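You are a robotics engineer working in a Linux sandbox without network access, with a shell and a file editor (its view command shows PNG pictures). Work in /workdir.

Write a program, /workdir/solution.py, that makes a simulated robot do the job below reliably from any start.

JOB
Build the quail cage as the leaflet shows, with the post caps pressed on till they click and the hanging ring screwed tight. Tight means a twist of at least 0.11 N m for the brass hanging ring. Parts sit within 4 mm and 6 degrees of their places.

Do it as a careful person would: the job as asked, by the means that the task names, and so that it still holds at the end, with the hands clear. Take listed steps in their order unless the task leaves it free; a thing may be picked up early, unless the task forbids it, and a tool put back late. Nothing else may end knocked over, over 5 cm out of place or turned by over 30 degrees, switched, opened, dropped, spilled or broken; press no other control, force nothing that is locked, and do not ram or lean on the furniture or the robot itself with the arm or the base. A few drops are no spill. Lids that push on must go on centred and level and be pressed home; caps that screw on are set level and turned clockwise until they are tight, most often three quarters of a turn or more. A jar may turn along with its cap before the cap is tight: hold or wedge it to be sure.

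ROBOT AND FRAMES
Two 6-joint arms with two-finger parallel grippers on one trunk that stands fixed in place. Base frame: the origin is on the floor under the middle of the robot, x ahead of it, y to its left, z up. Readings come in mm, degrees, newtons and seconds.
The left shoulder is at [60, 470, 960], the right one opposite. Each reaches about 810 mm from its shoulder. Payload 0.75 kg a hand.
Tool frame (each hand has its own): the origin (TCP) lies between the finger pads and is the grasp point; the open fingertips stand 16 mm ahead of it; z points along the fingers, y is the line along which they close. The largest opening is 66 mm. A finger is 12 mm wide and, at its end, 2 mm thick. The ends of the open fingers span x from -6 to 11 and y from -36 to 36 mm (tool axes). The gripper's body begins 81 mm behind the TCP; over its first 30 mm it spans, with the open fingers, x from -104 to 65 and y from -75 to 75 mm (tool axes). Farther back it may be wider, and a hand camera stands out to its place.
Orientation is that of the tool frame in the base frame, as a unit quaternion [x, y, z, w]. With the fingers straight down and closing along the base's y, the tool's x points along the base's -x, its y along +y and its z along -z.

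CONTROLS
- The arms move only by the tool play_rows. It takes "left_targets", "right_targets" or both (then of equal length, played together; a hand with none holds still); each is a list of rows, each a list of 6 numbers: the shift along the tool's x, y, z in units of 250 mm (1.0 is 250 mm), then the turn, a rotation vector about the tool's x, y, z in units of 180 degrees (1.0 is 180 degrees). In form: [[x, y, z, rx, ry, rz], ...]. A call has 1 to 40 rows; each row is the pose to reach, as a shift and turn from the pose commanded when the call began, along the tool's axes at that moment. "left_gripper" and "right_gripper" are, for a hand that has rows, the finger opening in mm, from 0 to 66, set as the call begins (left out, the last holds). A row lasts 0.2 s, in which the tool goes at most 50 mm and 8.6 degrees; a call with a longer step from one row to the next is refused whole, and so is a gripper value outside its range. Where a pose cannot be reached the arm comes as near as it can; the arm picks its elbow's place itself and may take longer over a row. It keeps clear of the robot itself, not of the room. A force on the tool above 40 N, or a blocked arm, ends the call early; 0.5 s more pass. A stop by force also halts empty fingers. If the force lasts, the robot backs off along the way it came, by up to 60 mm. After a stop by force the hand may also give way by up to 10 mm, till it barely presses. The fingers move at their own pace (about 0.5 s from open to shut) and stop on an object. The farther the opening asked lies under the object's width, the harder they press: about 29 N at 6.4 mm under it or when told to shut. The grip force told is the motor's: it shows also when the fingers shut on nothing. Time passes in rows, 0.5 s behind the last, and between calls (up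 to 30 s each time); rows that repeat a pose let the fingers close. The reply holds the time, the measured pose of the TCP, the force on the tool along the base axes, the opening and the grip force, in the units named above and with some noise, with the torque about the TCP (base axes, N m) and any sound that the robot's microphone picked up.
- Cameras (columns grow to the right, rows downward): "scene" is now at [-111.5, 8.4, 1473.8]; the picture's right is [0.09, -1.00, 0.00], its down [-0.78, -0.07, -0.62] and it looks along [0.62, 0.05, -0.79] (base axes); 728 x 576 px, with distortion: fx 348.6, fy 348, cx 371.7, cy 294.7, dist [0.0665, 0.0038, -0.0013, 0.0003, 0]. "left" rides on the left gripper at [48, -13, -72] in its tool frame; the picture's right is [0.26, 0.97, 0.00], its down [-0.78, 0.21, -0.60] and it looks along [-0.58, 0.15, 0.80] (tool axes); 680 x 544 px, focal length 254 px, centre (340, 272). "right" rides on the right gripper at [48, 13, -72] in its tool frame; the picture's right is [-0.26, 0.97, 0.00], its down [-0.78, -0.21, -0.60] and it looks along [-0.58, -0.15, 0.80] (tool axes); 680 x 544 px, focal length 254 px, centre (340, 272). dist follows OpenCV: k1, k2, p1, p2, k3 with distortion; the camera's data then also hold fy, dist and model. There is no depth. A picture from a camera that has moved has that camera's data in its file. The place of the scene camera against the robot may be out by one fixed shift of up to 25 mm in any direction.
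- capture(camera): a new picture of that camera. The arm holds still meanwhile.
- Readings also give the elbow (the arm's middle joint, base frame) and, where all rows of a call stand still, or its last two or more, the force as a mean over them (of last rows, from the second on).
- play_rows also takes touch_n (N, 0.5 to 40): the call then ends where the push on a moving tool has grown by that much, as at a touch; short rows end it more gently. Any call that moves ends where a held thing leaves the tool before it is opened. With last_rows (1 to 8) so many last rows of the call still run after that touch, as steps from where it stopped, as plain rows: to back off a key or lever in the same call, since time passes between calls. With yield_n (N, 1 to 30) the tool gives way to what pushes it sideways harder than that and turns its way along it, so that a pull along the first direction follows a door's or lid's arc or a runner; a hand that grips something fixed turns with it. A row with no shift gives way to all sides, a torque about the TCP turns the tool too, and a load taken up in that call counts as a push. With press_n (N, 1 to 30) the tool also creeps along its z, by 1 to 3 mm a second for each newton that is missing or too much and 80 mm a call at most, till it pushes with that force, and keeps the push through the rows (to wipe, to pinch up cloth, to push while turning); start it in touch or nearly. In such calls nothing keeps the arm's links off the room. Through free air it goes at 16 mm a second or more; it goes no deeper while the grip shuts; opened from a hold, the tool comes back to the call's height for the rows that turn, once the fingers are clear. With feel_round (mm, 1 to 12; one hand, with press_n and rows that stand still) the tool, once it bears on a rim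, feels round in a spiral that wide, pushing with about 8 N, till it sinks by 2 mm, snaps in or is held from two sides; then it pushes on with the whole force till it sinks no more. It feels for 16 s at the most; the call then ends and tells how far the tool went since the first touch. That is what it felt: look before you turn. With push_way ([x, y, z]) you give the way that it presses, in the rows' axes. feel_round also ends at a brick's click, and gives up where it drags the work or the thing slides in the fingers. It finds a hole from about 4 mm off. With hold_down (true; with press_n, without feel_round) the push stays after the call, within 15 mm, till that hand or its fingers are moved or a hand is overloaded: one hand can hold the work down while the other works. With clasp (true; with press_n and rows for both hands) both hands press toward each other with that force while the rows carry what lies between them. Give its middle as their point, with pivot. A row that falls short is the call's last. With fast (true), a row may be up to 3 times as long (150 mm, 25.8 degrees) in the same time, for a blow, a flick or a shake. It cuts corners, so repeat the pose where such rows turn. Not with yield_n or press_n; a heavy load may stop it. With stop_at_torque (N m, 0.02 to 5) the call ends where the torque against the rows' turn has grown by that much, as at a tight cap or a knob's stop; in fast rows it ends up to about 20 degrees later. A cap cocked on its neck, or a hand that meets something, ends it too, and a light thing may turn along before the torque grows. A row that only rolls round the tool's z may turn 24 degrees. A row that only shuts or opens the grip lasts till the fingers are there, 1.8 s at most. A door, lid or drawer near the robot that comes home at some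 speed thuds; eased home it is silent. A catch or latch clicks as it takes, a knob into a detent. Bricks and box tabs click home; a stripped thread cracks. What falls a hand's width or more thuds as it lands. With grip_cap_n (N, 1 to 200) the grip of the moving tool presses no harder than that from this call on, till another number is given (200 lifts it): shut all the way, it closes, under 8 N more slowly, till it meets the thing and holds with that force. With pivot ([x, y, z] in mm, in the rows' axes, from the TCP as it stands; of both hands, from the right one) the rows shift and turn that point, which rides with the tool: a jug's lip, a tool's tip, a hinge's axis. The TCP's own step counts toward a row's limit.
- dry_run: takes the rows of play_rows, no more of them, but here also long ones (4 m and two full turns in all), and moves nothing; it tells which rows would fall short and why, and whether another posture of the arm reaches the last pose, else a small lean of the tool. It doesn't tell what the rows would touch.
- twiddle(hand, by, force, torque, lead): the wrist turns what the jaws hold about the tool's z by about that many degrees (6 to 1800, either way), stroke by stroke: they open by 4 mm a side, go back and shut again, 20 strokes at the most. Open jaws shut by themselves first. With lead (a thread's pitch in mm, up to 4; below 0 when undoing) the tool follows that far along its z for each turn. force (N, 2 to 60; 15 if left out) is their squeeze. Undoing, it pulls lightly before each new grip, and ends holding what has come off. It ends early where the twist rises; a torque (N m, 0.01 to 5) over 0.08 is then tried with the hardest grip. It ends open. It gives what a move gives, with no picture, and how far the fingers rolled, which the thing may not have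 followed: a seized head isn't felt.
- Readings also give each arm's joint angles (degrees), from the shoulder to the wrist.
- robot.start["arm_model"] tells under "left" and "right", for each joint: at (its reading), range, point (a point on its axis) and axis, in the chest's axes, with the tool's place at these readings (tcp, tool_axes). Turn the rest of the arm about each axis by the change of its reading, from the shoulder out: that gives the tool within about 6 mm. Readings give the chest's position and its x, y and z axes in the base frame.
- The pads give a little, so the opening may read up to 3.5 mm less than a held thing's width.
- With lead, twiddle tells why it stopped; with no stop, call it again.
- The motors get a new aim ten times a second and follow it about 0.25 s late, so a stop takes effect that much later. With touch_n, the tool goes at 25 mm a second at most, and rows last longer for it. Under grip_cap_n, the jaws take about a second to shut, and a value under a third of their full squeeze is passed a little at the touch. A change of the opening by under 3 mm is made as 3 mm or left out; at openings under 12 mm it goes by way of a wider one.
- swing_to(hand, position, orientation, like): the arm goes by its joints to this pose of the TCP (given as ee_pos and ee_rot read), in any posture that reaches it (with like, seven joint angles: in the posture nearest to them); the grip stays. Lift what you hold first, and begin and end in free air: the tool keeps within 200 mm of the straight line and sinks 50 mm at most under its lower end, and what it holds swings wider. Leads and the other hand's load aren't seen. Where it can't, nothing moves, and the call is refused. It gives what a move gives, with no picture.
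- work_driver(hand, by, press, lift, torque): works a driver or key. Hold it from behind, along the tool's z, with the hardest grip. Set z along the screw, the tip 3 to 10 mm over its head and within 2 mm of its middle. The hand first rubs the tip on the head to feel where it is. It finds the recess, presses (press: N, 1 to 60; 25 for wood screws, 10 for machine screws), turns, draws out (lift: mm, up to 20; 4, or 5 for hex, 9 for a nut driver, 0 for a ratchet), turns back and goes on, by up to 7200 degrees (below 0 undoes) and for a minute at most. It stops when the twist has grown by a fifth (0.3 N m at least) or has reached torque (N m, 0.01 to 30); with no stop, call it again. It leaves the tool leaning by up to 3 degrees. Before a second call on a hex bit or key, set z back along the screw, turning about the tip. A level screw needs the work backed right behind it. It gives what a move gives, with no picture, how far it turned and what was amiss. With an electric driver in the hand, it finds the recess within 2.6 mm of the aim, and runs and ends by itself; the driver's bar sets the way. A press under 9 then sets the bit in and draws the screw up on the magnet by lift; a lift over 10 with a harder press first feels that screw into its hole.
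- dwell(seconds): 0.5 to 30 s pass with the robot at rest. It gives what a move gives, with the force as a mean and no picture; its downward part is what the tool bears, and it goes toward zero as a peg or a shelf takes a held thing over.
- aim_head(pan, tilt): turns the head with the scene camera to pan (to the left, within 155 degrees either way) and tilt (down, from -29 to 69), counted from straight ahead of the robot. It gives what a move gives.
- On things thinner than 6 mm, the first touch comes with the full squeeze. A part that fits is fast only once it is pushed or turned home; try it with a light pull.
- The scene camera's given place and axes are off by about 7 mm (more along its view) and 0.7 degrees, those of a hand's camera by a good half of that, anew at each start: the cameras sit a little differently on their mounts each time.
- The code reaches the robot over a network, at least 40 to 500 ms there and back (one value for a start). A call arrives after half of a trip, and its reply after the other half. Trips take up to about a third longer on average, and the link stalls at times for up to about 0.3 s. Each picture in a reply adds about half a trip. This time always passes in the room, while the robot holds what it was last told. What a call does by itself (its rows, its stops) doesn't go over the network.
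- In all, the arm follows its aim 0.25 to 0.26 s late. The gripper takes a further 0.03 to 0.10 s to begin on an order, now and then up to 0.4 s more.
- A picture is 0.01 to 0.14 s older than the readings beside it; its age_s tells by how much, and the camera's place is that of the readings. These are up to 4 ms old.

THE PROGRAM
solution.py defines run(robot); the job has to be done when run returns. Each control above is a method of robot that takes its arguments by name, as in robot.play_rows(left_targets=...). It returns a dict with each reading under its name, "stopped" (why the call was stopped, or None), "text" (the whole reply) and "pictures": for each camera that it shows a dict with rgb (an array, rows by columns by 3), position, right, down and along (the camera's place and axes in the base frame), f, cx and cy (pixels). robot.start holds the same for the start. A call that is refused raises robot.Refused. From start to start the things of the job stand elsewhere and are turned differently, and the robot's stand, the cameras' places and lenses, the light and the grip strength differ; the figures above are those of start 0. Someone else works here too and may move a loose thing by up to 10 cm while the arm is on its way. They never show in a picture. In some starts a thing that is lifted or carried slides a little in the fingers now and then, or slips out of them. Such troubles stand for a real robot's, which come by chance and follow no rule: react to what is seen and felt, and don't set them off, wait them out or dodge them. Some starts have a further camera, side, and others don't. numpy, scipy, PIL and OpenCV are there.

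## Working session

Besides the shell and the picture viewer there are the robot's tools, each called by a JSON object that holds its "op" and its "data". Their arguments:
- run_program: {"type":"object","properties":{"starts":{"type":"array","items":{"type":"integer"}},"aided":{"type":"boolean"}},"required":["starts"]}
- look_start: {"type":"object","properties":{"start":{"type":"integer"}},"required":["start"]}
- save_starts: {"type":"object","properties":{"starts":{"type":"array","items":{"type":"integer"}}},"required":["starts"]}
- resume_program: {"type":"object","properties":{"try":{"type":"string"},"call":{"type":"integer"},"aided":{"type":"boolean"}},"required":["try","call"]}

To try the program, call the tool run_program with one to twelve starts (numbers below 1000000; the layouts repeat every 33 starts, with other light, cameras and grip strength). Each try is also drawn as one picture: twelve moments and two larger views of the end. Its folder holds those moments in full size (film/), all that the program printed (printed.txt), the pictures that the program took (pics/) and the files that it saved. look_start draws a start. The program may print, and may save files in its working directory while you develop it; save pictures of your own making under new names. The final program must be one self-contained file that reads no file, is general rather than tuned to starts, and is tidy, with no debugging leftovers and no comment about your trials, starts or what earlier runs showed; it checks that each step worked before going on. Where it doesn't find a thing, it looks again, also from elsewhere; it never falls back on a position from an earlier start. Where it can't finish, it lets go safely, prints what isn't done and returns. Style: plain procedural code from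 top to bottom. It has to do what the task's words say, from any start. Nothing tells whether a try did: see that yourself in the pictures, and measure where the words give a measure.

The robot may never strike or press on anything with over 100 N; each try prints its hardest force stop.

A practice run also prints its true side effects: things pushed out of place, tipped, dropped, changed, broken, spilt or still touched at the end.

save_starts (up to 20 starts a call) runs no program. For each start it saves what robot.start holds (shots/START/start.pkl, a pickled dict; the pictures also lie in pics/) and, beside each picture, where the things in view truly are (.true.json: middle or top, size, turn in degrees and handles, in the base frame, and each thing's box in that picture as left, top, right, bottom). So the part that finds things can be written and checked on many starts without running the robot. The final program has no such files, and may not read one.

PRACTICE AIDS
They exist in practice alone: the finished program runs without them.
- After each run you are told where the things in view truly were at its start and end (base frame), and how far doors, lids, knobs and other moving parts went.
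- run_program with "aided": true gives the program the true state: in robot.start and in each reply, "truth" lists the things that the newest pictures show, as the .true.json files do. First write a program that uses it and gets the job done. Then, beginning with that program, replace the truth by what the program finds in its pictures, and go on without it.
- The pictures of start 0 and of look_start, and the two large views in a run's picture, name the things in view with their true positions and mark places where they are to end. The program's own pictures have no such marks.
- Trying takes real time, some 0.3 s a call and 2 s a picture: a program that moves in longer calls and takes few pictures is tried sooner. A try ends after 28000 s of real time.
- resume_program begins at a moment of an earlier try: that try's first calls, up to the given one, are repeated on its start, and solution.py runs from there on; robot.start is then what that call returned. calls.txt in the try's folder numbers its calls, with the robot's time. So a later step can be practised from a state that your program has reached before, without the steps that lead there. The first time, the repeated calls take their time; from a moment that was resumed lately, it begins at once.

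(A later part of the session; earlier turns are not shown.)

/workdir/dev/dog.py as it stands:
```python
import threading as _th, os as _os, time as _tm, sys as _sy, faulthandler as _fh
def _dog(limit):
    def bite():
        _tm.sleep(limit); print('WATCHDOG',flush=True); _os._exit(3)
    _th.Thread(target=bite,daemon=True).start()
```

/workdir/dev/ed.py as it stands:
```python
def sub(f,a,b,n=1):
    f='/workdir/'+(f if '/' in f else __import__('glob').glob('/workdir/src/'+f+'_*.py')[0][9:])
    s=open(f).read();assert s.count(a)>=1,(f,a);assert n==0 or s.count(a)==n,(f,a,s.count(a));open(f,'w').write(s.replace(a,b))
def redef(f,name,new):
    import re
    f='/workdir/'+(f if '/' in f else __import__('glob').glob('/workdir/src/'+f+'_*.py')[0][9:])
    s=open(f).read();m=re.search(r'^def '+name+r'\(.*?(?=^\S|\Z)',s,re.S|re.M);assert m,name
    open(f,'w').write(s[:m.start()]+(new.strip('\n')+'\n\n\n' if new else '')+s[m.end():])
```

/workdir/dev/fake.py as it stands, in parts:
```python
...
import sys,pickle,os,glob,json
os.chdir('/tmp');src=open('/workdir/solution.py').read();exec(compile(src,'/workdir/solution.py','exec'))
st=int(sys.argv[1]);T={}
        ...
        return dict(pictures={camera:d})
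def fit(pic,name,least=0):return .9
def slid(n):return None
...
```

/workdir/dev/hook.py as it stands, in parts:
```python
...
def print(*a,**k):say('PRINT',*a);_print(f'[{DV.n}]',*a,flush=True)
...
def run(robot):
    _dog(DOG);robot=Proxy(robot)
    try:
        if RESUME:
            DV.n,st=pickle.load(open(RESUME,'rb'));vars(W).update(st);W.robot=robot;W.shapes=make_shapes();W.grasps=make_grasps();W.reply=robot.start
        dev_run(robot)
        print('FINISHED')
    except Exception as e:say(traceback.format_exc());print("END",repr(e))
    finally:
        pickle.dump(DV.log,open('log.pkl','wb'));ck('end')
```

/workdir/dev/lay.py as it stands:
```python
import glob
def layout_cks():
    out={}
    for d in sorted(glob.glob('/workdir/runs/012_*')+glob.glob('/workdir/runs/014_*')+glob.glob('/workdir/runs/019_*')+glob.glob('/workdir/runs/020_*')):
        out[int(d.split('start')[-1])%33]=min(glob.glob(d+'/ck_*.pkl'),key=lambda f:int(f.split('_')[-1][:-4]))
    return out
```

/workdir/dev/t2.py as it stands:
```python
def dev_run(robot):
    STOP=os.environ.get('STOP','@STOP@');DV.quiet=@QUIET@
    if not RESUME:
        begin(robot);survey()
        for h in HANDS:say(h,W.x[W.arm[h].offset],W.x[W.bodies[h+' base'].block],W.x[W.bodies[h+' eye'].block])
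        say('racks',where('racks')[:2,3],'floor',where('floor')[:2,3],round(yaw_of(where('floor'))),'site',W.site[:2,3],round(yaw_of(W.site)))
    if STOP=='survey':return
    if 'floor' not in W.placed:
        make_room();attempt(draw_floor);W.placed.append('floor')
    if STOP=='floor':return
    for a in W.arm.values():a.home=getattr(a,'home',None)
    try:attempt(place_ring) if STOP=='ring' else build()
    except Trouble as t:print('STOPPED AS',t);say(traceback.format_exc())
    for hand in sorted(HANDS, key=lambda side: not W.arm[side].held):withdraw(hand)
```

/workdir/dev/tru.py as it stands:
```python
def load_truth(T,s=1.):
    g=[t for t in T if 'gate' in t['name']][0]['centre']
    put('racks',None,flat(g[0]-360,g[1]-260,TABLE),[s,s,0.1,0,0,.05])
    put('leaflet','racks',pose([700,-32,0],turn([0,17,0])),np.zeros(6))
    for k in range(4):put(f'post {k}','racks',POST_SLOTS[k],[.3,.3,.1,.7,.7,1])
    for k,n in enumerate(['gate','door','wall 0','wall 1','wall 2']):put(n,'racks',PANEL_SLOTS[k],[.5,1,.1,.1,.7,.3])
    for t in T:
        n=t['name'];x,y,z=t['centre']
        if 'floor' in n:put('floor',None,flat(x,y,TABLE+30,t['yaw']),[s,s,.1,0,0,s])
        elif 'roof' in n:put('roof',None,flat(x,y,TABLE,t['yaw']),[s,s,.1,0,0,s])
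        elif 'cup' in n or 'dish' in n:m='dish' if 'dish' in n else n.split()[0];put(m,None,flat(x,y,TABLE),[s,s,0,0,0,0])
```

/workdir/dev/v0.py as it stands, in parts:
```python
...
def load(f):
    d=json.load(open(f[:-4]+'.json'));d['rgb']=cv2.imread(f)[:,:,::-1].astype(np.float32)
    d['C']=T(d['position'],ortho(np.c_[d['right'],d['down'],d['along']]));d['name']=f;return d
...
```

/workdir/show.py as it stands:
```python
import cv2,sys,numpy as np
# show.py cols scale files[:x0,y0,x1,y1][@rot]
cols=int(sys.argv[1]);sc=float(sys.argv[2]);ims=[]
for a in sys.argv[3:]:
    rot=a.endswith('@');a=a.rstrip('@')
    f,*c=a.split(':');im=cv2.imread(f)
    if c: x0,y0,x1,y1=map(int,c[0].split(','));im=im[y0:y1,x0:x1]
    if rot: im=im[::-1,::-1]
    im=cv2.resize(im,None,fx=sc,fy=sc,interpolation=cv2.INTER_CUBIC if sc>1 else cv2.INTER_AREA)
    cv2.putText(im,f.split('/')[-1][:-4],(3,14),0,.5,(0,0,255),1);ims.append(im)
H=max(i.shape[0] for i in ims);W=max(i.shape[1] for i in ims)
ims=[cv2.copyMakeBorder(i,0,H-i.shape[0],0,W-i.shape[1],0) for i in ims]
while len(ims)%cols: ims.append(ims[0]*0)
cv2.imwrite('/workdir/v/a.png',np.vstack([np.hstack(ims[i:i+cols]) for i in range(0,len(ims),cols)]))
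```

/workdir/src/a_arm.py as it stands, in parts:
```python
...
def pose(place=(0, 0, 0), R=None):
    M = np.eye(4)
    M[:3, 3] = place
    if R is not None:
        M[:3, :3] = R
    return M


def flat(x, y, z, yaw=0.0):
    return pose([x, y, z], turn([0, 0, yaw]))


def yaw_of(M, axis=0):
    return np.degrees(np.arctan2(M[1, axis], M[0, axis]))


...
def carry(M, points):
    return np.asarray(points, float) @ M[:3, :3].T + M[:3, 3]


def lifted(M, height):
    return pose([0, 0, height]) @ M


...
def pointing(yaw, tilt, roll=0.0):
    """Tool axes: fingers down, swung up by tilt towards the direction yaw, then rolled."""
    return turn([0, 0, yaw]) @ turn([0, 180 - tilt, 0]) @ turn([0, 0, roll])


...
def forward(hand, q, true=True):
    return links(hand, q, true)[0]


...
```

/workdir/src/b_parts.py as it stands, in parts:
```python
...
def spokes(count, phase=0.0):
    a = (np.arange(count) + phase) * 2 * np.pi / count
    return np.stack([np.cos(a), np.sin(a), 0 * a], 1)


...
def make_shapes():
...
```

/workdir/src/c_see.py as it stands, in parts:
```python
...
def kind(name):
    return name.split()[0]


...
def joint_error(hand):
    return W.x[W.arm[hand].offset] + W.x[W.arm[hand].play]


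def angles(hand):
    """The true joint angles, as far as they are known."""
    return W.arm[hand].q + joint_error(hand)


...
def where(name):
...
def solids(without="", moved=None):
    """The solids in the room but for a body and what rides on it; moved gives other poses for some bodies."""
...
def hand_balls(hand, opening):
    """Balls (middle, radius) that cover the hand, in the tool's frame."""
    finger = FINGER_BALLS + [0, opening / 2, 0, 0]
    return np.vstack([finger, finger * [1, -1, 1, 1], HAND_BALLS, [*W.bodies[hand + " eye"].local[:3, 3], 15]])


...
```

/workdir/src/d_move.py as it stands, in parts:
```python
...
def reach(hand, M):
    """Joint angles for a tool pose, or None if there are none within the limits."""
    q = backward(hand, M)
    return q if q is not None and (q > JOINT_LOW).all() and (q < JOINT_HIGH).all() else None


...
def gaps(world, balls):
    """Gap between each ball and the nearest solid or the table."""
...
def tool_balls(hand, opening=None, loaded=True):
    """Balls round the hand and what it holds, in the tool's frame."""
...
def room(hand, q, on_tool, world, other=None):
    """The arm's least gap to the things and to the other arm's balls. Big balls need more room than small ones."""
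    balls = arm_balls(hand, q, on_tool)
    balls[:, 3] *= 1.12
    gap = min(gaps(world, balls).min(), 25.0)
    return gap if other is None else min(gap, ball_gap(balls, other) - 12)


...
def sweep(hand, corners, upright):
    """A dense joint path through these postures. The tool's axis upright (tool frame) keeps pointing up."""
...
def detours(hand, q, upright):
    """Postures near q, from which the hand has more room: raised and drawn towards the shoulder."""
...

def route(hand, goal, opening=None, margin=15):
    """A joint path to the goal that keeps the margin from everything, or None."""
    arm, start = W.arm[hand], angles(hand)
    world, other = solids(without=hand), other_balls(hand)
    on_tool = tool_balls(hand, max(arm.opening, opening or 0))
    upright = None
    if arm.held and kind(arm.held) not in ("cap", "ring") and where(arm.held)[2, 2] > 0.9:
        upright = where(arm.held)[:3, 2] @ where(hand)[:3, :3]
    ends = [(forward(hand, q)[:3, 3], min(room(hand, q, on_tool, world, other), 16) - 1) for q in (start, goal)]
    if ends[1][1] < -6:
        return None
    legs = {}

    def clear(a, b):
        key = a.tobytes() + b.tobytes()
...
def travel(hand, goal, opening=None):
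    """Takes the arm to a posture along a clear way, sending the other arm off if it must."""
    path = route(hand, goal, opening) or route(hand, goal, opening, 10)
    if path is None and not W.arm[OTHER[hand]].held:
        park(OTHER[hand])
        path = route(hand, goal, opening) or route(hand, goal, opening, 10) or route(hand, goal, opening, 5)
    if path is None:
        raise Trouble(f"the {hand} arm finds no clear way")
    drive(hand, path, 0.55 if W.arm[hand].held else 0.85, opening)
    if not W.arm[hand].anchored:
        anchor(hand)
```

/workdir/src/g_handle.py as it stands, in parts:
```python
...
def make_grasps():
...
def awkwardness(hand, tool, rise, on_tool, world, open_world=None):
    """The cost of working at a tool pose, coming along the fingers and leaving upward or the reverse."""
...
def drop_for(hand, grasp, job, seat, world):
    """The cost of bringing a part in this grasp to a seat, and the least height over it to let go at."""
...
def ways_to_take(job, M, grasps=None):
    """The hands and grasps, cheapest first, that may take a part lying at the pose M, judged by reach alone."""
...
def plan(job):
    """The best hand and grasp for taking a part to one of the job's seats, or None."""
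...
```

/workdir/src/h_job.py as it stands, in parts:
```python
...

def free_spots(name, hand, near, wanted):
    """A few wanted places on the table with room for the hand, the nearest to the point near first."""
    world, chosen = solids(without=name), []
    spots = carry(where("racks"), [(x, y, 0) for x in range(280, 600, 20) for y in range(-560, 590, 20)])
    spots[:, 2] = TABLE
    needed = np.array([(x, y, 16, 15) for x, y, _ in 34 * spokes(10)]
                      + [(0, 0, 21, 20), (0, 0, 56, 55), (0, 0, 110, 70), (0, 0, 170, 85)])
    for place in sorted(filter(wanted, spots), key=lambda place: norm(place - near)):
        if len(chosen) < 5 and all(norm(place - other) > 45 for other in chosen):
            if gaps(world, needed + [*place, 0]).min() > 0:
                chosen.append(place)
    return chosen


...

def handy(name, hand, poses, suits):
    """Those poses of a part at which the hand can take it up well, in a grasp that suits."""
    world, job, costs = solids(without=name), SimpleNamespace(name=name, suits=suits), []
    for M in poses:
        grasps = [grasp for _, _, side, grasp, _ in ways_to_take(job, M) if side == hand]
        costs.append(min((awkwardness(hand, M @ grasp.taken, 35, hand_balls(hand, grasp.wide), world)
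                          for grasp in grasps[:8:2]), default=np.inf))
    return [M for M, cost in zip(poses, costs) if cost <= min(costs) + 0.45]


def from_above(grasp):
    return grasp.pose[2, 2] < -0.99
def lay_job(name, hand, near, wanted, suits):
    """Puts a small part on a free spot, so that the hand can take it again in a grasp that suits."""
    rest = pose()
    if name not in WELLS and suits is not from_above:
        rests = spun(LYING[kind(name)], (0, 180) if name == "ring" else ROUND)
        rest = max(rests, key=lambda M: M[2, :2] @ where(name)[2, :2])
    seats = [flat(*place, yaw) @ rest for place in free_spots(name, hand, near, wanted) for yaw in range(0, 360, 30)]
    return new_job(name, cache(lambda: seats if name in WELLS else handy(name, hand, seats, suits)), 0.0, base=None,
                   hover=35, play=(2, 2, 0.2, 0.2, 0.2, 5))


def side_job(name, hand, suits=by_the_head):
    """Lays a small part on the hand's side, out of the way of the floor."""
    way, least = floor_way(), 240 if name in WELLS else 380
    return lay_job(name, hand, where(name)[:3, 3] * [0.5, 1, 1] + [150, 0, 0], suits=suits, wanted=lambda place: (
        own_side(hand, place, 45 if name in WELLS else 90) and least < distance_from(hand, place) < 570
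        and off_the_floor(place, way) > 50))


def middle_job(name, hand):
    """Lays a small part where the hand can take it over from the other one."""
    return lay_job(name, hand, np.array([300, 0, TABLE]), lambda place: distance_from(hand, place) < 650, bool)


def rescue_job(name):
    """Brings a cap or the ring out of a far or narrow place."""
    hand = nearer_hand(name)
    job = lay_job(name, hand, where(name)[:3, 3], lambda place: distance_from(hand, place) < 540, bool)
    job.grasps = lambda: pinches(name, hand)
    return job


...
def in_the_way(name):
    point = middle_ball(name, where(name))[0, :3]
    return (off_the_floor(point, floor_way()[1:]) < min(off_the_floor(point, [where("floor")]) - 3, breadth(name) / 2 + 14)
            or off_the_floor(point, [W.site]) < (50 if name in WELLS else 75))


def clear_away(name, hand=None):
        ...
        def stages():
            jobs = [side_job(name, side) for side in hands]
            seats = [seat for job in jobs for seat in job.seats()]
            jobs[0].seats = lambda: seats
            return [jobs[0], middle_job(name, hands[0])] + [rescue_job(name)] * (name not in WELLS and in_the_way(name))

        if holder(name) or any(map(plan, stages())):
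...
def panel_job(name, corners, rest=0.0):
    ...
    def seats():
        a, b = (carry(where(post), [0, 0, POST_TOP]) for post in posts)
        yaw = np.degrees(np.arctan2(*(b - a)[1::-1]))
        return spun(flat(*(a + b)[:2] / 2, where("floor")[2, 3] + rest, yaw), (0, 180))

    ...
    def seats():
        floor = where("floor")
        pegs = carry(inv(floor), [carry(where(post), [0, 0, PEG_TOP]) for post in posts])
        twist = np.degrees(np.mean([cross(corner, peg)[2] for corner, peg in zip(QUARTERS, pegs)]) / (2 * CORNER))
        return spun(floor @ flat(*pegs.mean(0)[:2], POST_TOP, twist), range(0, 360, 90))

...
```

```bash
cd /workdir; cut -c1-170 runs/021_start7/log.txt | grep -v "^\[[0-9]* [0-9]*s\]   [lr] \[" | head -120
```

```text
[676 1077s] CK place_ring  wall 1 cpu 1
[676 1077s] plan ring None
[676 1077s] plan ring None
[676 1077s] plan ring None
[676 1077s] plan ring None
[676 1077s] plan ring ('left', 2.42, 'tilt', 132, 'w', np.float64(33.099194791405836), array([ 0.06,  0.36, 30.96]), 'drop', 0)
[679 1087s]     try slid ring [-0.1 -0.7 -0.1 -0.   0.   2.7]
[679 1087s] look l ring=57 ring:[-0.1 -0.7 -0.1 -0.   0.   2.7]
[679 1087s]       est-true ring[ 1.7  0.5 -0.1]t104/105.5
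[681 1089s]     try slid ring [ 1.2  0.1 -0.1  0.   0.  -0.3]
[681 1089s] look l ring=58
[681 1089s]       est-true ring[ 3.   0.5 -0.2]t104/105.5
[685 1095s]   fingers 0 31.9 32.6
[687 1097s] look l ring=80
[687 1097s]       est-true ring[ 2.9  0.8 -0. ]t104/103.7
[689 1101s] look l ring=81 ring:[ 0.  -2.4  0.3 -0.1 -0.1 -0.5]
[689 1101s]       est-true ring[ 2.5  0.1 -1.1]t106/105.8
[692 1106s]   lowered to -1.0
[693 1108s]   fingers 46.099194791405836 45.9 0.0
[695 1111s]   anchor left [0.02 0.37 0.02 0.01 0.13 0.  ]
[696 1111s]     try slid ring [ 0.7 -0.7 -0.   0.   0.1 -2.3]
[696 1111s] look l ring=57 ring:[ 0.7 -0.7 -0.   0.   0.1 -2.3]
[696 1111s]       est-true ring[2.8 1.4 0.1]t104/105.5
[696 1111s] plan ring None
[696 1111s] plan ring ('left', 2.17, 'tilt', 66, 'w', 33.2, array([ 0. ,  0. , 31.3]), 'drop', 0)
[699 1120s] look l ring=77
[699 1120s]       est-true ring[1.8 1.2 0.2]t104/105.4
[701 1122s] look l ring=74
[701 1122s]       est-true ring[1.9 1.1 0.2]t104/105.4
[705 1129s]   fingers 0 32.7 33.1
[707 1131s] look l ring=80
[707 1131s]       est-true ring[2.7 0.2 1.7]t104/104.6
[710 1141s]     try slid ring [ 1.3 -2.3 -0.2 -2.1 -1.2  0.2]
[710 1141s] look l ring=67 ring:[ 0.5 -2.3  0.5 -0.1 -0.1  0.3]
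[713 1146s]   lowered to -0.1
[714 1147s]   fingers 46.2 45.6 0.0
[716 1150s]   anchor left [ 0.02  0.16  0.08 -0.09  0.01  0.  ]
[717 1150s] MOVED brass hanging ring [569.0, 489.0, 792.0] 32.0 [571.0, 490.0, 757.0] 32.0
[717 1150s]     try slid ring [ 1.3  0.1 -0.   0.1 -0.1 -1.7]
[717 1150s]     try slid ring [ 0.8  0.2 -0.   0.1 -0.1 -5. ]
[717 1150s] look l ring=54 ring:[ 1.3  0.1 -0.   0.1 -0.1 -1.7]
[717 1150s]       est-true ring[ 3.4  1.2 -0.1]t0/0.1
[717 1150s] plan ring ('left', 1.66, 'tilt', 0, 'w', 23.6, array([0., 0., 9.]), 'drop', 0)
[722 1164s]     try slid ring [-0.4 -0.8 -0.  -0.2 -0.1  2.8]
[722 1164s]     try slid ring [-0.2 -0.5 -0.  -0.2 -0.1  4.8]
[722 1164s] look l ring=56 ring:[-0.4 -0.8 -0.  -0.2 -0.1  2.8]
[722 1164s]       est-true ring[ 3.   0.4 -0.1]t0/0.2
[724 1166s]     try slid ring [-0.5  0.1 -0.  -0.1 -0.   0.2]
[724 1166s] look l ring=56
[724 1166s]       est-true ring[ 2.5  0.6 -0.1]t0/0.4
[728 1172s]   fingers 0 21.1 33.0
[730 1174s]     try slid ring [ 1.1  0.8 -0.2 -1.5  1.6 -0.1]
[730 1174s] look l ring=57 ring:[-0.3 -0.5 -0.1 -1.6  1.7 -0.1]
[730 1174s]       est-true ring[ 2.5  0.9 -1.8]t1/2.4
[734 1181s]     try slid ring [-0.  -0.1 -0.  -0.7  0.3  0.1]
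[734 1181s]     try slid ring [-0.2 -1.   2.5  4.9 -1.2  0.1]
[734 1181s] look rl post1=87 post2=61 roof=83 floor=69 ring=49 ring:[ 0.2 -1.7 -1.1 -0.7 -0.1 -0.1]
[739 1194s]     try slid floor [ 0.1  1.4  0.  -0.  -0.   0.3]
[739 1194s]     try slid ring [-0.  -0.4  0.9  0.2  0.2  0.1]
[739 1194s]     try slid ring [ 0.  -0.2  0.5 -1.9  0.8  0.1]
[739 1194s] look rl post0=70 post3=54 roof=86 floor=20 ring=60 dish:[-0.   2.6  0.1  0.3 -0.  -0. ] blue:[ 0.   2.5  0.3  0.3 -0.  -0. ] yellow:[-0.   2.5 -0.1  0.3 -0.  
[742 1197s]     try slid floor [ 1.1  0.4 -0.1 -0.  -0.  -0. ]
[742 1197s]     try slid ring [ 0.   0.1 -0.3 -0.1 -0.   0.1]
[742 1197s] look rl post0=64 post3=57 roof=84 floor=16 ring=56
[748 1205s]   lowered to 0.3
[751 1220s]   roll (160.0, 5) {'stop_at_torque': 0.17} True q5 -160 [-1.  -2.7 -0.8] [-0.3, 0.01, 0.1] [-0.5, 1.7, 0.3]
[752 1221s]   fingers 52 51.6 0.1
[753 1227s]   roll (-20.0, 8) {} True q5 20 [-0.1  0.3 -1.4] [0.28, 0.18, 0.01] [4.6, -4.9, 5.1]
[754 1233s]   fingers 0 22.4 32.7
[755 1244s]   roll (160.0, 5) {'stop_at_torque': 0.17} True q5 -160 [ 1.8  0.  -0.2] [-0.27, 0.22, 0.1] [10.5, -9.8, 12.3]
[756 1247s]   fingers 52 51.6 0.1
[757 1252s]   roll (-20.0, 8) {} True q5 20 [-2.6 -0.9 -1.8] [0.02, 0.0, -0.05] [-1.4, 1.5, 0.9]
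[758 1258s]   fingers 0 22.7 32.6
[759 1269s]   roll (160.0, 5) {'stop_at_torque': 0.17} True q5 -160 [1.3 0.7 0.7] [-0.31, -0.1, 0.11] [-2.8, 3.1, 0.4]
[760 1271s]   fingers 52 51.8 0.1
[761 1276s]   roll (-20.0, 8) {} True q5 20 [-0.7 -0.3 -2.8] [-0.03, -0.12, -0.04] [-3.9, 4.2, 0.4]
[762 1282s]   fingers 0 22.7 32.8
[763 1295s]   roll (160.0, 5) {'stop_at_torque': 0.17} True q5 -160 [ 1.7  1.3 -0.1] [-0.33, 0.0, 0.1] [2.1, -1.0, 4.5]
[764 1296s]   fingers 52 51.8 0.0
[765 1302s]   roll (-20.0, 8) {} True q5 20 [-1.4 -0.3 -2.3] [0.13, 0.14, -0.05] [1.8, -1.4, 1.7]
[766 1308s]   fingers 0 23.5 33.5
[767 1321s]   roll (160.0, 5) {'stop_at_torque': 0.17} True q5 -159 [1.5 0.2 1.4] [-0.35, -0.2, 0.11] [-0.5, 2.5, 2.5]
[768 1322s]   fingers 52 52.1 0.1
[769 1327s]   roll (-20.0, 8) {} True q5 20 [-1.6 -0.1 -2.3] [0.23, 0.13, -0.03] [1.5, -3.5, 3.6]
[770 1333s]   fingers 0 23.0 32.9
[771 1333s] STOPPED play_rows stopped in row 15 (left hand): the torque grew by the amount asked; the commanded pose is now the measured one
[771 1338s]   roll (160.0, 5) {'stop_at_torque': 0.17} False q5 -47 [0.6 0.5 0.2] [-0.27, -0.12, -0.06] [-6.1, 6.5, -6.6]
[772 1338s] STOPPED play_rows stopped in row 3 (left hand): the torque grew by the amount asked; the commanded pose is now the measured one
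[772 1339s]   roll (160.0, 4) {'stop_at_torque': 0.17} False q5 -50 [ 0.2 -0.1 -0.1] [-0.33, -0.17, -0.2] [-5.1, 6.7, -4.9]
[773 1341s]   fingers 36.6 36.7 0.0
[775 1344s]   anchor left [-0.02  0.27  0.02  0.09 -0.02  0.  ]
[777 1344s]     try slid ring [-0.  -0.  -1.  -0.3  0.2  5.1]
[777 1344s] look rl post0=76 post3=58 roof=73 floor=20 ring=69 dish:[ 1.8 -0.2  0.1 -0.   0.   0.6] yellow:[ 2.2  0.6  0.  -0.   0.   0.6] post 2:[ 2.8  1.1  0.  -0.   0.
[777 1344s]   sits ring True [0.5 0.9]
[778 1347s]   fingers 50.7 50.8 0.0
[780 1353s]   fingers 64.8 64.8 0.0
[782 1359s] PRINT FINISHED
[782 1359s] CK end wall 665 cpu 13
```

View /workdir/runs/021_start7/film.png

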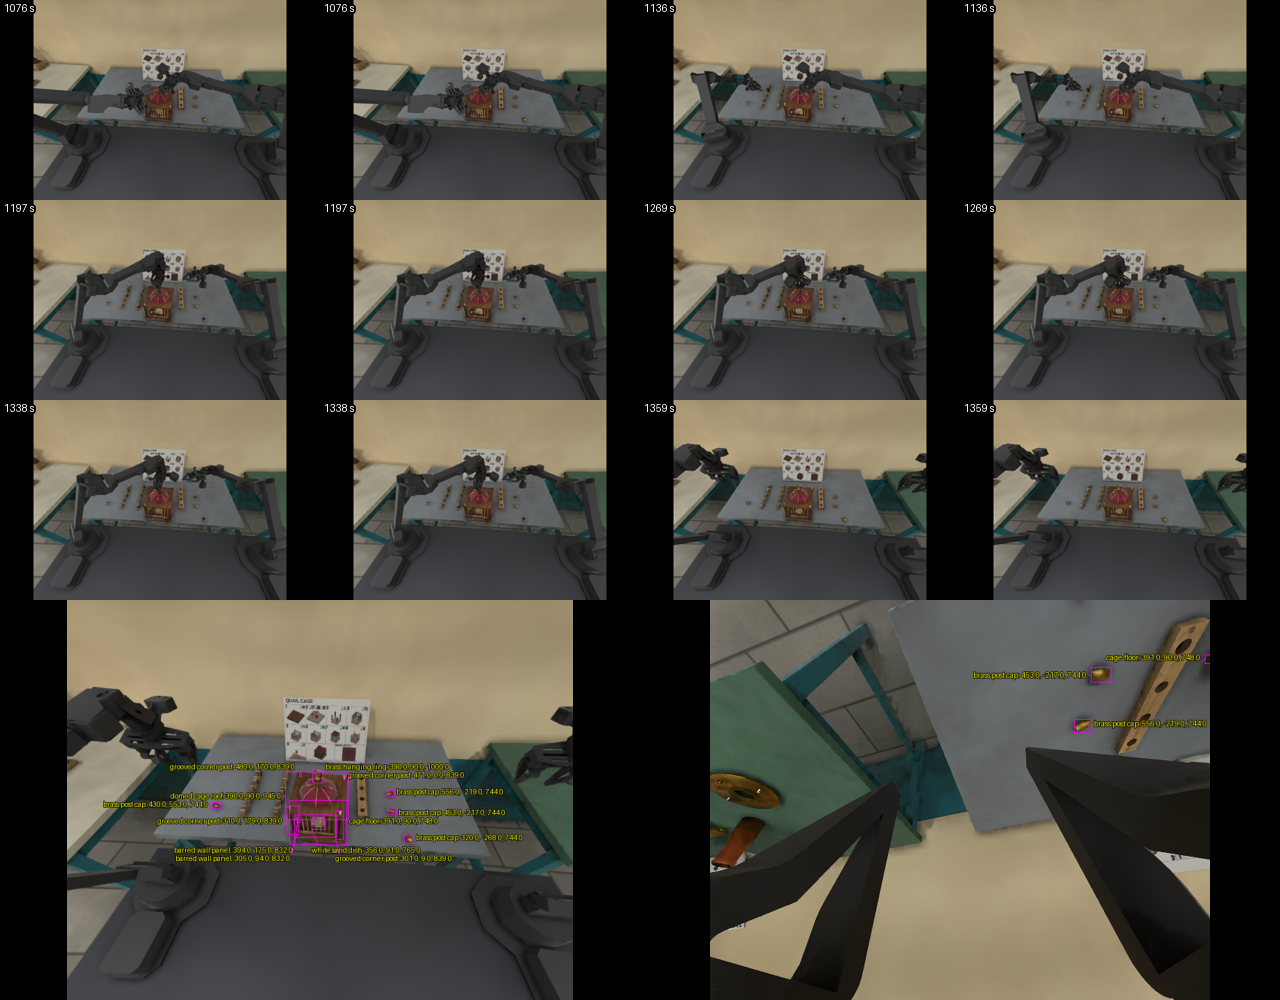

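```bash
cd /workdir && cat > dev/fk.sh <<'E'
#!/bin/bash
# fk.sh layouts... : dry kinematic runs from the surveyed states; one line each in /tmp/fk/L.out
cd /workdir; mkdir -p /tmp/fk; STOP= QUIET=1 DOG=900; (cat src/*.py dev/dog.py dev/tru.py dev/hook.py; echo "DOG=900;RESUME=''"; sed "s/@STOP@//;s/@QUIET@/1/" dev/t2.py) > /tmp/fk/sol.py
printf "%s\n" "$@" | OMP_NUM_THREADS=1 xargs -P 2 -I{} bash -c 'f=$(python3 -c "exec(open(\"/workdir/dev/lay.py\").read());print(layout_cks()[{}])"); rm -rf /tmp/fk/{}; mkdir -p /tmp/fk/{}; FKDIR=/tmp/fk/{} python3 dev/fake.py {} $f > /tmp/fk/{}.out 2>&1; rm -f /tmp/fk/{}/st_* /tmp/fk/{}/o_*'
E
chmod +x dev/fk.sh; sed -i "s#os.chdir('/tmp');src=open('/workdir/solution.py').read();exec(compile(src,'/workdir/solution.py','exec'))#os.chdir(os.environ['FKDIR']);src=open('/tmp/fk/sol.py').read();exec(compile(src,'/tmp/fk/sol.py','exec'))#; s#def fit(pic,name,least=0)#def fit(pic,name,least=0,aligned=0)#" dev/fake.py
python3 - <<'E'
s=open('/workdir/dev/hook.py').read()
s=s.replace("W.grasps=make_grasps();W.reply=robot.start","W.grasps=make_grasps();W.reply=robot.start\n            for k,v in dict(rests={},fastened=[],capped=[],shares={},pics=[],rank=0,clicks=0).items():vars(W).setdefault(k,v)\n            for a in W.arm.values():vars(a).setdefault('home',None)")
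open('/workdir/dev/hook.py','w').write(s)
E
time dev/fk.sh 0 26; head /tmp/fk/0.out /tmp/fk/26.out; tail -3 /tmp/fk/0/log.txt | cut -c1-200
```

```text
==> /tmp/fk/0.out <==
[57] END TypeError("can't multiply sequence by non-int of type 'numpy.bool'")

==> /tmp/fk/26.out <==
[56] END TypeError("can't multiply sequence by non-int of type 'numpy.bool'")

[57 58s] PRINT END TypeError("can't multiply sequence by non-int of type 'numpy.bool'")
[57 58s] CK end wall 6 cpu 6
real	0m6.467s
user	0m11.432s
sys	0m0.216s
```

```bash
cd /workdir && grep -n "left the tool" -B8 runs/014_start12/log.txt | cut -c1-150 | head -24;  grep -n "left the tool" -B3 runs/014_start9/log.txt | cut -c1-150 | head -24; grep -c "left the tool" runs/01[234]*/log.txt
```

```text
38-[25 58s]   l [291.8  54.5 782.1] err [ 1.  -1.5  1.5  0.  -0.1 -0.1] F [-5.8, 9.8, 3.4] 
39-[26 59s]   l [291.8  54.5 782.1] err [ 1.2 -1.6  1.3 -0.3 -0.3  0.1] F [6.5, -12.1, -5.3] 
40-[27 61s]   l [291.8  54.5 766.1] err [ 0.3  0.9  0.2  0.1 -0.1  0.2] F [-0.1, 1.2, 3.6] 
41-[28 62s]   l [291.8  54.5 766.1] err [ 0.7  0.4  0.5  0.1 -0.1  0.2] F [-6.8, 11.3, 2.9] 
42-[29 65s]   fingers 0 40.6 33.3
43-[30 67s]   l [292.1  53.6 801.5] err [-0.2  0.7 -1.5 -0.2  0.1  0.2] F [0.2, 1.0, -8.2] c
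44-[31 67s] look l floor=72 blue=86
45-[31 67s]       est-true floor[-5.5 -0.5 -0.3]t0/0.2 blue[-8.2 -1.   0.3]t0/1.3
46:[32 67s] STOPPED play_rows stopped in row 18 (left hand): the held thing left the tool; the commanded pose is now the measured one
47-[32 67s] SOUND ['heard: thud']
48:[32 73s] PRINT Trying again: the left arm was stopped: stopped in row 18 (left hand): the held thing left the tool; the commanded pose is now the m
189-[125 238s]   l [289.3 -75.7 782.1] err [ 0.7 -0.6  0.9 -0.3 -0.2  0.1] F [-5.5, 11.7, 2.6] 
190-[126 240s]   l [290.2 -79.  766.5] err [-0.1  0.2 -0.8  0.3  0.  -0.1] F [-7.3, 17.4, 2.6] 
191-[127 241s]   fingers 0 54.2 29.6
192:[128 241s] STOPPED play_rows stopped in row 7 (left hand): the held thing left the tool; the commanded pose is now the measured one
193:[128 244s] PRINT Trying again: the left arm was stopped: stopped in row 7 (left hand): the held thing left the tool; the commanded pose is now the
--
211-[139 260s]   l [289.1 -77.1 766.5] err [-0.8  1.2  0.2  0.6  0.1 -0. ] F [-7.7, 17.0, 3.8] 
212-[140 261s]   l [289.1 -77.1 766.5] err [-0.5 -0.1  1.2 -0.1 -0.1 -0.1] F [9.1, -20.1, -5.7] 
213-[141 263s]   fingers 0 54.4 30.2
214:[142 263s] STOPPED play_rows stopped in row 6 (left hand): the held thing left the tool; the commanded pose is now the measured one
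215:[142 265s] PRINT Trying again: the left arm was stopped: stopped in row 6 (left hand): the held thing left the tool; the commanded pose is now the
--
955-[748 1146s]   pressed 30 [-0.4 -0.5 -2.5 -0.2 -0.3  0. ] [0.3, -0.1, 22.8] 13.9 clicks 0
956-[749 1148s]   pressed 36 [-0.4 -0.1 -2.7 -0.1 -0.4  0.1] [6.4, -4.6, 28.2] 14.1 clicks 0
957-[750 1150s]   pressed 42 [-0.7 -0.1 -2.8 -0.1 -0.3  0.1] [1.9, -2.3, 31.0] 14.7 clicks 0
958:[751 1150s] STOPPED play_rows stopped in row 4 (left hand): the held thing left the tool; the commanded pose is now the measured one
959:[751 1152s] PRINT Trying again: the left arm was stopped: stopped in row 4 (left hand): the held thing left the tool; the commanded pose is now th
--
1019-[800 1218s]   pressed 30 [ 0.2  0.1 -3.4 -0.1 -0.3 -0. ] [0.9, -0.6, 25.1] 13.9 clicks 0
1020-[801 1220s]   pressed 36 [ 0.1  0.6 -3.6  0.  -0.3 -0.1] [7.2, -5.5, 29.9] 14.5 clicks 0
1021-[802 1222s]   pressed 42 [-0.6  0.8 -3.7  0.1 -0.2 -0.1] [0.3, 0.3, 28.5] 14.7 clicks 0
1022:[803 1222s] STOPPED play_rows stopped in row 4 (left hand): the held thing left the tool; the commanded pose is now the measured one
1023:[803 1224s] PRINT Trying again: the left arm was stopped: stopped in row 4 (left hand): the held thing left the tool; the commanded pose is now t
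--
runs/012_start14/log.txt:0
runs/012_start2/log.txt:0
runs/012_start22/log.txt:0
runs/012_start31/log.txt:0
runs/012_start6/log.txt:0
runs/014_start0/log.txt:0
runs/014_start12/log.txt:2
runs/014_start15/log.txt:7
runs/014_start18/log.txt:0
runs/014_start2/log.txt:0
runs/014_start21/log.txt:9
runs/014_start25/log.txt:2
runs/014_start4/log.txt:7
runs/014_start7/log.txt:9
runs/014_start9/log.txt:13
```

```bash
cd /workdir && python3 - <<'E'
exec(open('/workdir/dev/ed.py').read())
sub('h','''            return [jobs[0], middle_job(name, hands[0])] + [rescue_job(name)] * (name not in WELLS and in_the_way(name))
''','''            rescue = [rescue_job(name)] if name not in WELLS and in_the_way(name) else []
            return [jobs[0], middle_job(name, hands[0])] + rescue
''')
E
time dev/fk.sh 0 26 11 24 25 29 7 1; for k in 0 26 11 24 25 29 7 1; do echo "L$k: $(cat /tmp/fk/$k.out | cut -c1-110 | tr '\n' ';' | cut -c1-500)"; done
```

```text
L0: [737] Trying again: no grasp brings the ring to its place;[757] Trying again: no grasp brings the ring to its place;[777] Trying again: no grasp brings the ring to its place;[796] STOPPED AS no grasp brings the ring to its place;[800] FINISHED;
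L26: [793] FINISHED;
L11: [879] FINISHED;
L24: [835] FINISHED;
L25: [779] Trying again: no grasp brings the ring to its place;[799] Trying again: no grasp brings the ring to its place;[819] Trying again: no grasp brings the ring to its place;[839] STOPPED AS no grasp brings the ring to its place;[845] FINISHED;
L29: [834] FINISHED;
L7: [341] Trying again: the left arm finds no clear way;[343] Trying again: the left arm finds no clear way;[345] Trying again: the left arm finds no clear way;[347] STOPPED AS the left arm finds no clear way;[353] FINISHED;
L1: [395] Trying again: no grasp brings the wall 0 to its place;[396] Trying again: no grasp brings the wall 0 to its place;[397] Trying again: no grasp brings the wall 0 to its place;[398] STOPPED AS no grasp brings the wall 0 to its place;[401] FINISHED;
real	3m28.078s
user	6m30.028s
sys	0m2.219s
```

```bash
cd /workdir && for k in 0 25; do grep "plan ring\|CK\|racks" /tmp/fk/$k/log.txt | tail -22 | head -14| cut -c1-140; done;  grep -v "look\|anchor" /tmp/fk/7/log.txt | grep -B8 -m1 "no clear way" | cut -c1-200; grep -A14 -m1 "STOPPED AS" /tmp/fk/7/log.txt | grep File | tail -4
```

```text
[718 1062s] CK place_ring  wall 49 cpu 48
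[718 1062s] plan ring None
[718 1062s] plan ring None
[718 1062s] plan ring ('left', 1.18, 'tilt', 100, 'w', 23.6, array([0., 0., 7.]), 'drop', 0)
[737 1091s] plan ring None
[737 1091s] plan ring None
[739 1094s] plan ring None
[739 1094s] plan ring None
[739 1094s] plan ring ('left', 0.94, 'tilt', 100, 'w', 23.6, array([0., 0., 7.]), 'drop', 0)
[757 1115s] plan ring None
[757 1115s] plan ring None
[759 1118s] plan ring None
[759 1118s] plan ring None
[759 1118s] plan ring ('left', 0.94, 'tilt', 100, 'w', 23.6, array([0., 0., 7.]), 'drop', 0)
[742 1098s] plan ring ('left', 1.94, 'tilt', 85, 'w', np.float64(23.813869614229773), array([0.09, 0.49, 6.04]), 'drop', 0)
[760 1123s] plan ring None
[760 1123s] plan ring None
[760 1123s] plan ring ('left', 0.94, 'tilt', 110, 'w', 23.6, array([0., 0., 7.]), 'drop', 0)
[779 1151s] plan ring None
[779 1151s] plan ring None
[781 1154s] plan ring None
[781 1154s] plan ring None
[781 1154s] plan ring ('left', 0.94, 'tilt', 110, 'w', 23.6, array([0., 0., 7.]), 'drop', 0)
[799 1175s] plan ring None
[799 1175s] plan ring None
[801 1177s] plan ring None
[801 1177s] plan ring None
[801 1177s] plan ring ('left', 0.94, 'tilt', 110, 'w', 23.6, array([0., 0., 7.]), 'drop', 0)
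[323 470s]   go_on -1.5
[324 472s]   fingers 19 19.0 0
[328 474s]   sits wall 0 True [0. 0.]
[328 474s] CK place_wall back wall 22 cpu 22
[328 474s] plan wall 2 ('left', 1.95, 'tilt', 20, 'w', 6, array([  0.,   0., 133.]), 'drop', 0)
[328 474s] plan wall 2 ('left', 2.04, 'tilt', 20, 'w', 6, array([  0.,   0., 133.]), 'drop', 0)
[328 474s] plan wall 2 ('left', 1.95, 'tilt', 20, 'w', 6, array([  0.,   0., 133.]), 'drop', 0)
[337 494s]   fingers 0 6 0
[341 504s] PRINT Trying again: the left arm finds no clear way
  File "/tmp/fk/sol.py", line 2384, in build
  File "/tmp/fk/sol.py", line 2476, in g
  File "/tmp/fk/sol.py", line 2373, in attempt
  File "/tmp/fk/sol.py", line 2149, in place_wall
```

```bash
cd /workdir && cat >> dev/off.py <<'E'
def load_fk(L,n=None):
    d=f'/tmp/fk/{L}';n=n or max(int(f.split('_')[-1][:-4]) for f in glob.glob(d+'/ck_*.pkl'))
    vars(W).update(pickle.load(open(f'{d}/ck_{n}.pkl','rb'))[1]);W.shapes=make_shapes();W.grasps=make_grasps();W.pics=[]
E
cat > /tmp/a.py <<'E'
exec(open('/workdir/dev/off.py').read())
for L in (0,25):
    load_fk(L);h='left';print(L,where('ring')[:3,3],W.site[:2,3])
    j=side_job('ring',h,from_above);S=j.seats();print(len(S),sorted({tuple(s[:2,3].round()) for s in S}),[round(yaw_of(s)) for s in S])
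    world=solids(without='ring');M=where('ring')
    for least,cost,hand,g,q in ways_to_take(j,M)[:40:4]:
        print(hand,round(np.degrees(np.arccos(-g.pose[2,2]))),g.width,round(awkwardness(hand,M@g.taken,35,hand_balls(hand,g.girth),world),1),[round(drop_for(hand,g,j,s,world)[0],1) for s in S][:12])
E
python3 /tmp/a.py | sed 's/np.float64//g' | cut -c1-250
```

```text
0 [418.91 338.7  748.5 ] [335.86  90.  ]
60 [((438.0), (350.0)), ((458.0), (490.0)), ((498.0), (350.0)), ((518.0), (490.0)), ((558.0), (350.0))] [0, 30, 60, 90, 120, 150, 180, -150, -120, -90, -60, -30, 0, 30, 60, 90, 120, 150, 180, -150, -120, -90, -60, -30, 0, 30, 60, 90, 120, 150, 180, -
left 66 33.2 inf [inf, inf, inf, inf, inf, inf, inf, inf, inf, inf, inf, inf]
left 84 33.2 0.8 [inf, inf, inf, inf, inf, inf, inf, inf, inf, inf, inf, inf]
left 100 23.6 0.3 [inf, inf, inf, inf, inf, inf, inf, inf, inf, inf, inf, inf]
left 96 33.2 0.7 [inf, inf, inf, inf, inf, inf, inf, inf, inf, inf, inf, inf]
left 84 33.2 1.0 [inf, inf, inf, inf, inf, inf, inf, inf, inf, inf, inf, inf]
left 54 33.2 inf [(1.0), inf, inf, inf, inf, inf, inf, inf, inf, inf, inf, inf]
left 108 33.2 0.7 [inf, inf, inf, inf, inf, inf, inf, inf, inf, inf, inf, inf]
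left 70 23.6 inf [inf, inf, inf, inf, inf, inf, inf, inf, inf, inf, inf, inf]
left 54 33.2 inf [(0.5), (0.5), (1.6), (1.2), (0.7), inf, inf, (2.0), inf, inf, inf, (0.7)]
left 140 23.6 inf [inf, inf, inf, inf, inf, inf, inf, inf, inf, inf, inf, inf]
25 [529.76 277.07 748.5 ] [338.53  90.  ]
58 [((421.0), (296.0)), ((441.0), (436.0)), ((481.0), (296.0)), ((501.0), (436.0)), ((541.0), (296.0))] [0, 30, 60, 120, 150, 180, -150, -120, -60, -30, 0, 30, 60, 90, 120, 150, 180, -150, -120, -90, -60, -30, 0, 30, 60, 90, 120, 150, 180, -150, -120
left 78 33.2 inf [inf, inf, inf, inf, inf, inf, inf, inf, inf, inf, inf, inf]
left 100 23.6 0.3 [inf, inf, inf, inf, inf, inf, inf, inf, inf, inf, inf, inf]
left 84 33.2 0.8 [inf, inf, inf, inf, inf, inf, inf, inf, inf, inf, inf, inf]
left 90 33.2 0.8 [inf, inf, inf, inf, inf, inf, inf, inf, inf, inf, inf, inf]
left 120 23.6 0.3 [inf, inf, inf, inf, inf, inf, inf, inf, inf, inf, inf, inf]
left 102 33.2 0.7 [inf, inf, inf, inf, inf, inf, inf, inf, inf, inf, inf, inf]
left 60 33.2 inf [inf, inf, inf, inf, inf, inf, inf, inf, inf, inf, inf, inf]
left 80 23.6 0.4 [inf, inf, inf, inf, inf, inf, inf, inf, inf, inf, inf, inf]
left 140 23.6 inf [inf, inf, inf, inf, inf, inf, inf, inf, inf, inf, inf, inf]
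left 126 33.2 0.8 [inf, inf, inf, inf, inf, inf, inf, inf, inf, inf, inf, inf]
```

```bash
cd /workdir && cat > /tmp/a.py <<'E'
exec(open('/workdir/dev/off.py').read())
load_fk(0);h='left'
for p in ((450,520),(350,560),(520,500)):
  for yaw in range(0,360,60):
    M=flat(*p,TABLE,yaw)@LYING['ring'];put('ring',None,M,np.zeros(6));world=solids(without='ring')
    o={}
    for least,cost,hand,g,q in ways_to_take(SimpleNamespace(name='ring',suits=lambda g:g.pose[2,2]<-.2 and g.width>30),M):
        t=round(np.degrees(np.arccos(-g.pose[2,2])));o[t]=min(o.get(t,9),round(float(awkwardness(hand,M@g.taken,35,hand_balls(hand,g.girth),world)),1))
    print(p,yaw,dict(sorted(o.items())))
load_fk(7,328);print(where('wall 2')[:3,3])
load_fk(7);h='left';print(angles(h),W.arm[h].held,where(h)[:3,3],where('racks')[:3,3])
E
python3 /tmp/a.py | sed 's/np.float64//g' | cut -c1-250
```

```text
(450, 520) 0 {60: 9, 66: 1.5, 72: 0.9, 78: 0.8}
(450, 520) 60 {54: 1.6, 60: 1.0, 66: 0.8, 72: 0.8, 78: 0.8}
(450, 520) 120 {54: 1.1, 60: 0.8, 66: 0.8, 72: 0.8, 78: 0.8}
(450, 520) 180 {66: 2.1, 72: 9}
(450, 520) 240 {54: 9, 60: 9, 66: 9, 72: 0.9, 78: 0.9}
(450, 520) 300 {54: 9, 60: 9, 66: 1.0, 72: 0.8, 78: 0.8}
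(350, 560) 0 {54: 9, 60: 0.8, 66: 0.8, 72: 0.8, 78: 0.8}
(350, 560) 60 {54: 1.5, 60: 0.8, 66: 0.8, 72: 0.8, 78: 0.8}
(350, 560) 120 {54: 1.4, 60: 0.8, 66: 0.8, 72: 0.8, 78: 0.8}
(350, 560) 180 {54: 9, 60: 9, 66: 9, 72: 9, 78: 2.8}
(350, 560) 240 {54: 9, 60: 1.0, 66: 1.0, 72: 1.1, 78: 1.3}
(350, 560) 300 {54: 1.3, 60: 1.2, 66: 1.2, 72: 1.1, 78: 0.8}
(520, 500) 0 {78: 2.2}
(520, 500) 60 {60: 9, 66: 1.6, 72: 1.0, 78: 0.9}
(520, 500) 120 {54: 0.9, 60: 0.8, 66: 0.8, 72: 0.8, 78: 0.8}
(520, 500) 180 {}
(520, 500) 240 {54: 9, 60: 9, 66: 9, 72: 9, 78: 0.8}
(520, 500) 300 {54: 9, 60: 9, 66: 1.1, 72: 0.9, 78: 0.8}
[653.79 351.18 738.98]
[ -0.45 -26.71 113.12   0.28  78.22  -0.45] None [ 329.96  469.99 1080.07] [ 53.92  91.15 732.96]
```

```bash
cd /workdir && python3 - <<'E'
exec(open('/workdir/dev/ed.py').read())
redef('h','free_spots','''def free_spots(name, near, wanted):
    """Wanted places on the table with room for a hand, the nearest to the point near first."""
    world, chosen = solids(without=name), []
    spots = carry(where("racks"), [(x, y, 0) for x in range(280, 600, 20) for y in range(-560, 590, 20)])
    spots[:, 2] = TABLE
    needed = np.array([(x, y, 16, 15) for x, y, _ in 34 * spokes(10)]
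                      + [(0, 0, 21, 20), (0, 0, 56, 55), (0, 0, 110, 70), (0, 0, 170, 85)])
    for place in sorted(filter(wanted, spots), key=lambda place: norm(place - near)):
        if all(norm(place - other) > 45 for other in chosen) and gaps(world, needed + [*place, 0]).min() > 0:
            chosen.append(place)
    return chosen
''')
redef('h','handy','''def handy(name, hand, poses, suits):
    """The first of these poses of a part at which the hand can take it up well, in a grasp that suits."""
    world, job, costs = solids(without=name), SimpleNamespace(name=name, suits=suits), []
    for M in poses[:180]:
        grasps = [grasp for _, _, side, grasp, _ in ways_to_take(job, M) if side == hand]
        costs.append(min((awkwardness(hand, M @ grasp.taken, 35, hand_balls(hand, grasp.wide), world)
                          for grasp in grasps[:8:2]), default=np.inf))
        if len(costs) >= 60 and np.isfinite(costs).sum() > 15:
            break
    return [M for M, cost in zip(poses, costs) if cost < min(costs) + 0.45]
''')
sub('h','free_spots(name, hand, near, wanted) for yaw','free_spots(name, near, wanted) for yaw')
sub('h','cache(lambda: seats if name in WELLS else','cache(lambda: seats[:60] if name in WELLS else')
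E
cat > /tmp/a.py <<'E'
exec(open('/workdir/dev/off.py').read())
load_fk(7,328);h='left';job=panel_job('wall 2',SIDES['back']);c=plan(job);print(c.cost,c.seat,c.drop)
tool=lifted(where('wall 2')@c.grasp.taken,45);q=reach(h,tool);print(q,abs(c.grasp.pose-c.grasp.taken).max())
a=W.arm[h];a.q=q-joint_error(h);a.held='wall 2';a.opening=6;a.grasp=c.grasp;put('wall 2',h,inv(c.grasp.pose),np.zeros(6))
o='right';W.arm[o].q=reach(o,pose([330, -470, 1080], pointing(0, 15)))
goal=reach(h,lifted(job.seats()[c.seat],job.hover)@c.grasp.pose);print(goal,forward(h,goal)[:3,3],tool[:3,3],tool[:3,2],forward(h,goal)[:3,2])
up=where('wall 2')[:3,2]@where(h)[:3,:3];world=solids(without=h);on=tool_balls(h)
for nm,qq in (('start',q),('goal',goal)):
    for d in detours(h,qq,up):
        p=sweep(h,[qq,d],up);print(nm,forward(h,d)[:3,3].round(),d.round(),p and round(min(room(h,x,on,world) for x in p),1))
print(route(h,goal) is not None,route(h,goal,None,5) is not None)
E
python3 /tmp/a.py | sed 's/np.float64//g' | cut -c1-250
```

```text
1.9470189367730568 1 0
[  5.25  52.47  35.53  19.54  83.51 -86.6 ] 0.10452846326765347
[ 51.75   7.65  79.83  12.38  76.54 -39.48] [ 307.1    86.57 1073.04] [652.55 347.95 916.02] [ 0.11 -0.34 -0.93] [ 0.   -0.34 -0.94]
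start [613. 356. 966.] [  5.  39.  52.  20.  82. -88.] -5.2
start [ 604.  358. 1026.] [  5.  37.  43.  20.  91. -85.] -3.9
start [ 545.  370. 1096.] [  4.  23.  53.  20.  95. -84.] -5.2
start [ 525.  374. 1176.] [  3.  29.  27.  22. 115. -77.] 1.5
start [555. 368. 936.] [  4.  26.  79.  21.  68. -94.] -4.9
goal [ 307.   87. 1123.] [ 52.   9.  68.  12.  86. -37.] 20.8
goal [ 285.  120. 1123.] [ 51.   1.  79.  12.  84. -38.] 25.0
goal [ 307.   87. 1183.] [ 52.  14.  49.  12. 100. -34.] 19.5
goal [ 280.  129. 1183.] [ 51.   2.  65.  12.  96. -36.] 25.0
goal [ 294.  108. 1203.] [ 51.  10.  50.  12. 103. -34.] 21.6
goal [ 285.  120. 1253.] [ 51.  18.  26.  14. 119. -30.] 20.0
goal [ 248.  179. 1253.] [ 50.  -2.  55.  13. 110. -34.] 25.0
goal [ 253.  171. 1093.] [ 50. -11.  98.  13.  77. -41.] 16.4
False False
```

```bash
cd /workdir && python3 - <<'E'
exec(open('/workdir/dev/ed.py').read())
sub('d','def route(hand, goal, opening=None, margin=15):\n    """A joint path to the goal that keeps the margin from everything, or None."""',
 'def route(hand, goal, opening=None, margin=15, steady=WELLS.keys() | {"roof", *POSTS, *PANELS}):\n    """A joint path to the goal that keeps the margin from everything, or None. The steady parts stay upright."""')
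sub('d','''if arm.held and kind(arm.held) not in ("cap", "ring") and where(arm.held)[2, 2] > 0.9:''','''if arm.held in steady and where(arm.held)[2, 2] > 0.9:''')
sub('d','''        path = route(hand, goal, opening) or route(hand, goal, opening, 10) or route(hand, goal, opening, 5)
''','''        path = (route(hand, goal, opening) or route(hand, goal, opening, 10) or route(hand, goal, opening, 10, WELLS)
                or route(hand, goal, opening, 5) or route(hand, goal, opening, 5, WELLS))
''')
E
cat >> /tmp/a.py <<'E'
p=route(h,goal,None,10,WELLS);print('tilting',p and [round(np.degrees(np.arccos((forward(h,x)[:3,:3]@up)[2]))) for x in p[::3]])
load_fk(1,sorted(int(f.split('_')[-1][:-4]) for f in glob.glob('/tmp/fk/1/ck_*'))[-4]);print(W.placed,where('floor')[:3,3],yaw_of(where('floor')),where('racks')[:3,3])
def S(c):return 'NONE' if not c else '%s%.1f t%d d%d x%d'%(c.hand[0],c.cost,np.degrees(np.arccos(np.clip(-c.grasp.pose[2,2],-1,1)))+.5,c.drop,c.grasp.point[0])
for w in PANELS[2:]:
    for s in SIDES:
        j=panel_job(w,SIDES[s]);print(w,s,j.seats()[0][:2,3].round(),S(plan(j)))
    W.bodies[w].present=False
E
python3 /tmp/a.py | sed 's/np.float64//g' | cut -c1-250 | tail -15; grep -i "table" runs/019_start34/calls.txt | head -2;  python3 show.py 1 2 runs/019_start34/pics/*scene.png | head -3
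```

```text
start [ 545.  370. 1096.] [  4.  23.  53.  20.  95. -84.] -5.2
start [ 525.  374. 1176.] [  3.  29.  27.  22. 115. -77.] 1.5
start [555. 368. 936.] [  4.  26.  79.  21.  68. -94.] -4.9
goal [ 307.   87. 1123.] [ 52.   9.  68.  12.  86. -37.] 20.8
goal [ 285.  120. 1123.] [ 51.   1.  79.  12.  84. -38.] 25.0
goal [ 307.   87. 1183.] [ 52.  14.  49.  12. 100. -34.] 19.5
goal [ 280.  129. 1183.] [ 51.   2.  65.  12.  96. -36.] 25.0
goal [ 294.  108. 1203.] [ 51.  10.  50.  12. 103. -34.] 21.6
goal [ 285.  120. 1253.] [ 51.  18.  26.  14. 119. -30.] 20.0
goal [ 248.  179. 1253.] [ 50.  -2.  55.  13. 110. -34.] 25.0
goal [ 253.  171. 1093.] [ 50. -11.  98.  13.  77. -41.] 16.4
False False
tilting [7, 7, 7, 7, 7, 6, 5, 4, 4, 3, 2, 1, 1, 0]
['floor', 'dish', 'blue', 'yellow', 'post 0', 'post 1', 'post 2'] [394.25   6.17 763.  ] 179.9802997304388 [ 56.21 -54.04 733.06]
wall 0 left [479.   6.] l1.9 t40 d0 x16Traceback (most recent call last):
  File "/tmp/a.py", line 17, in <module>
    j=panel_job(w,SIDES[s]);print(w,s,j.seats()[0][:2,3].round(),S(plan(j)))
  File "/workdir/src/h_job.py", line 240, in panel_job
    posts = [W.post_at[corner] for corner in corners]
             ~~~~~~~~~^^^^^^^^
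KeyError: 0
```

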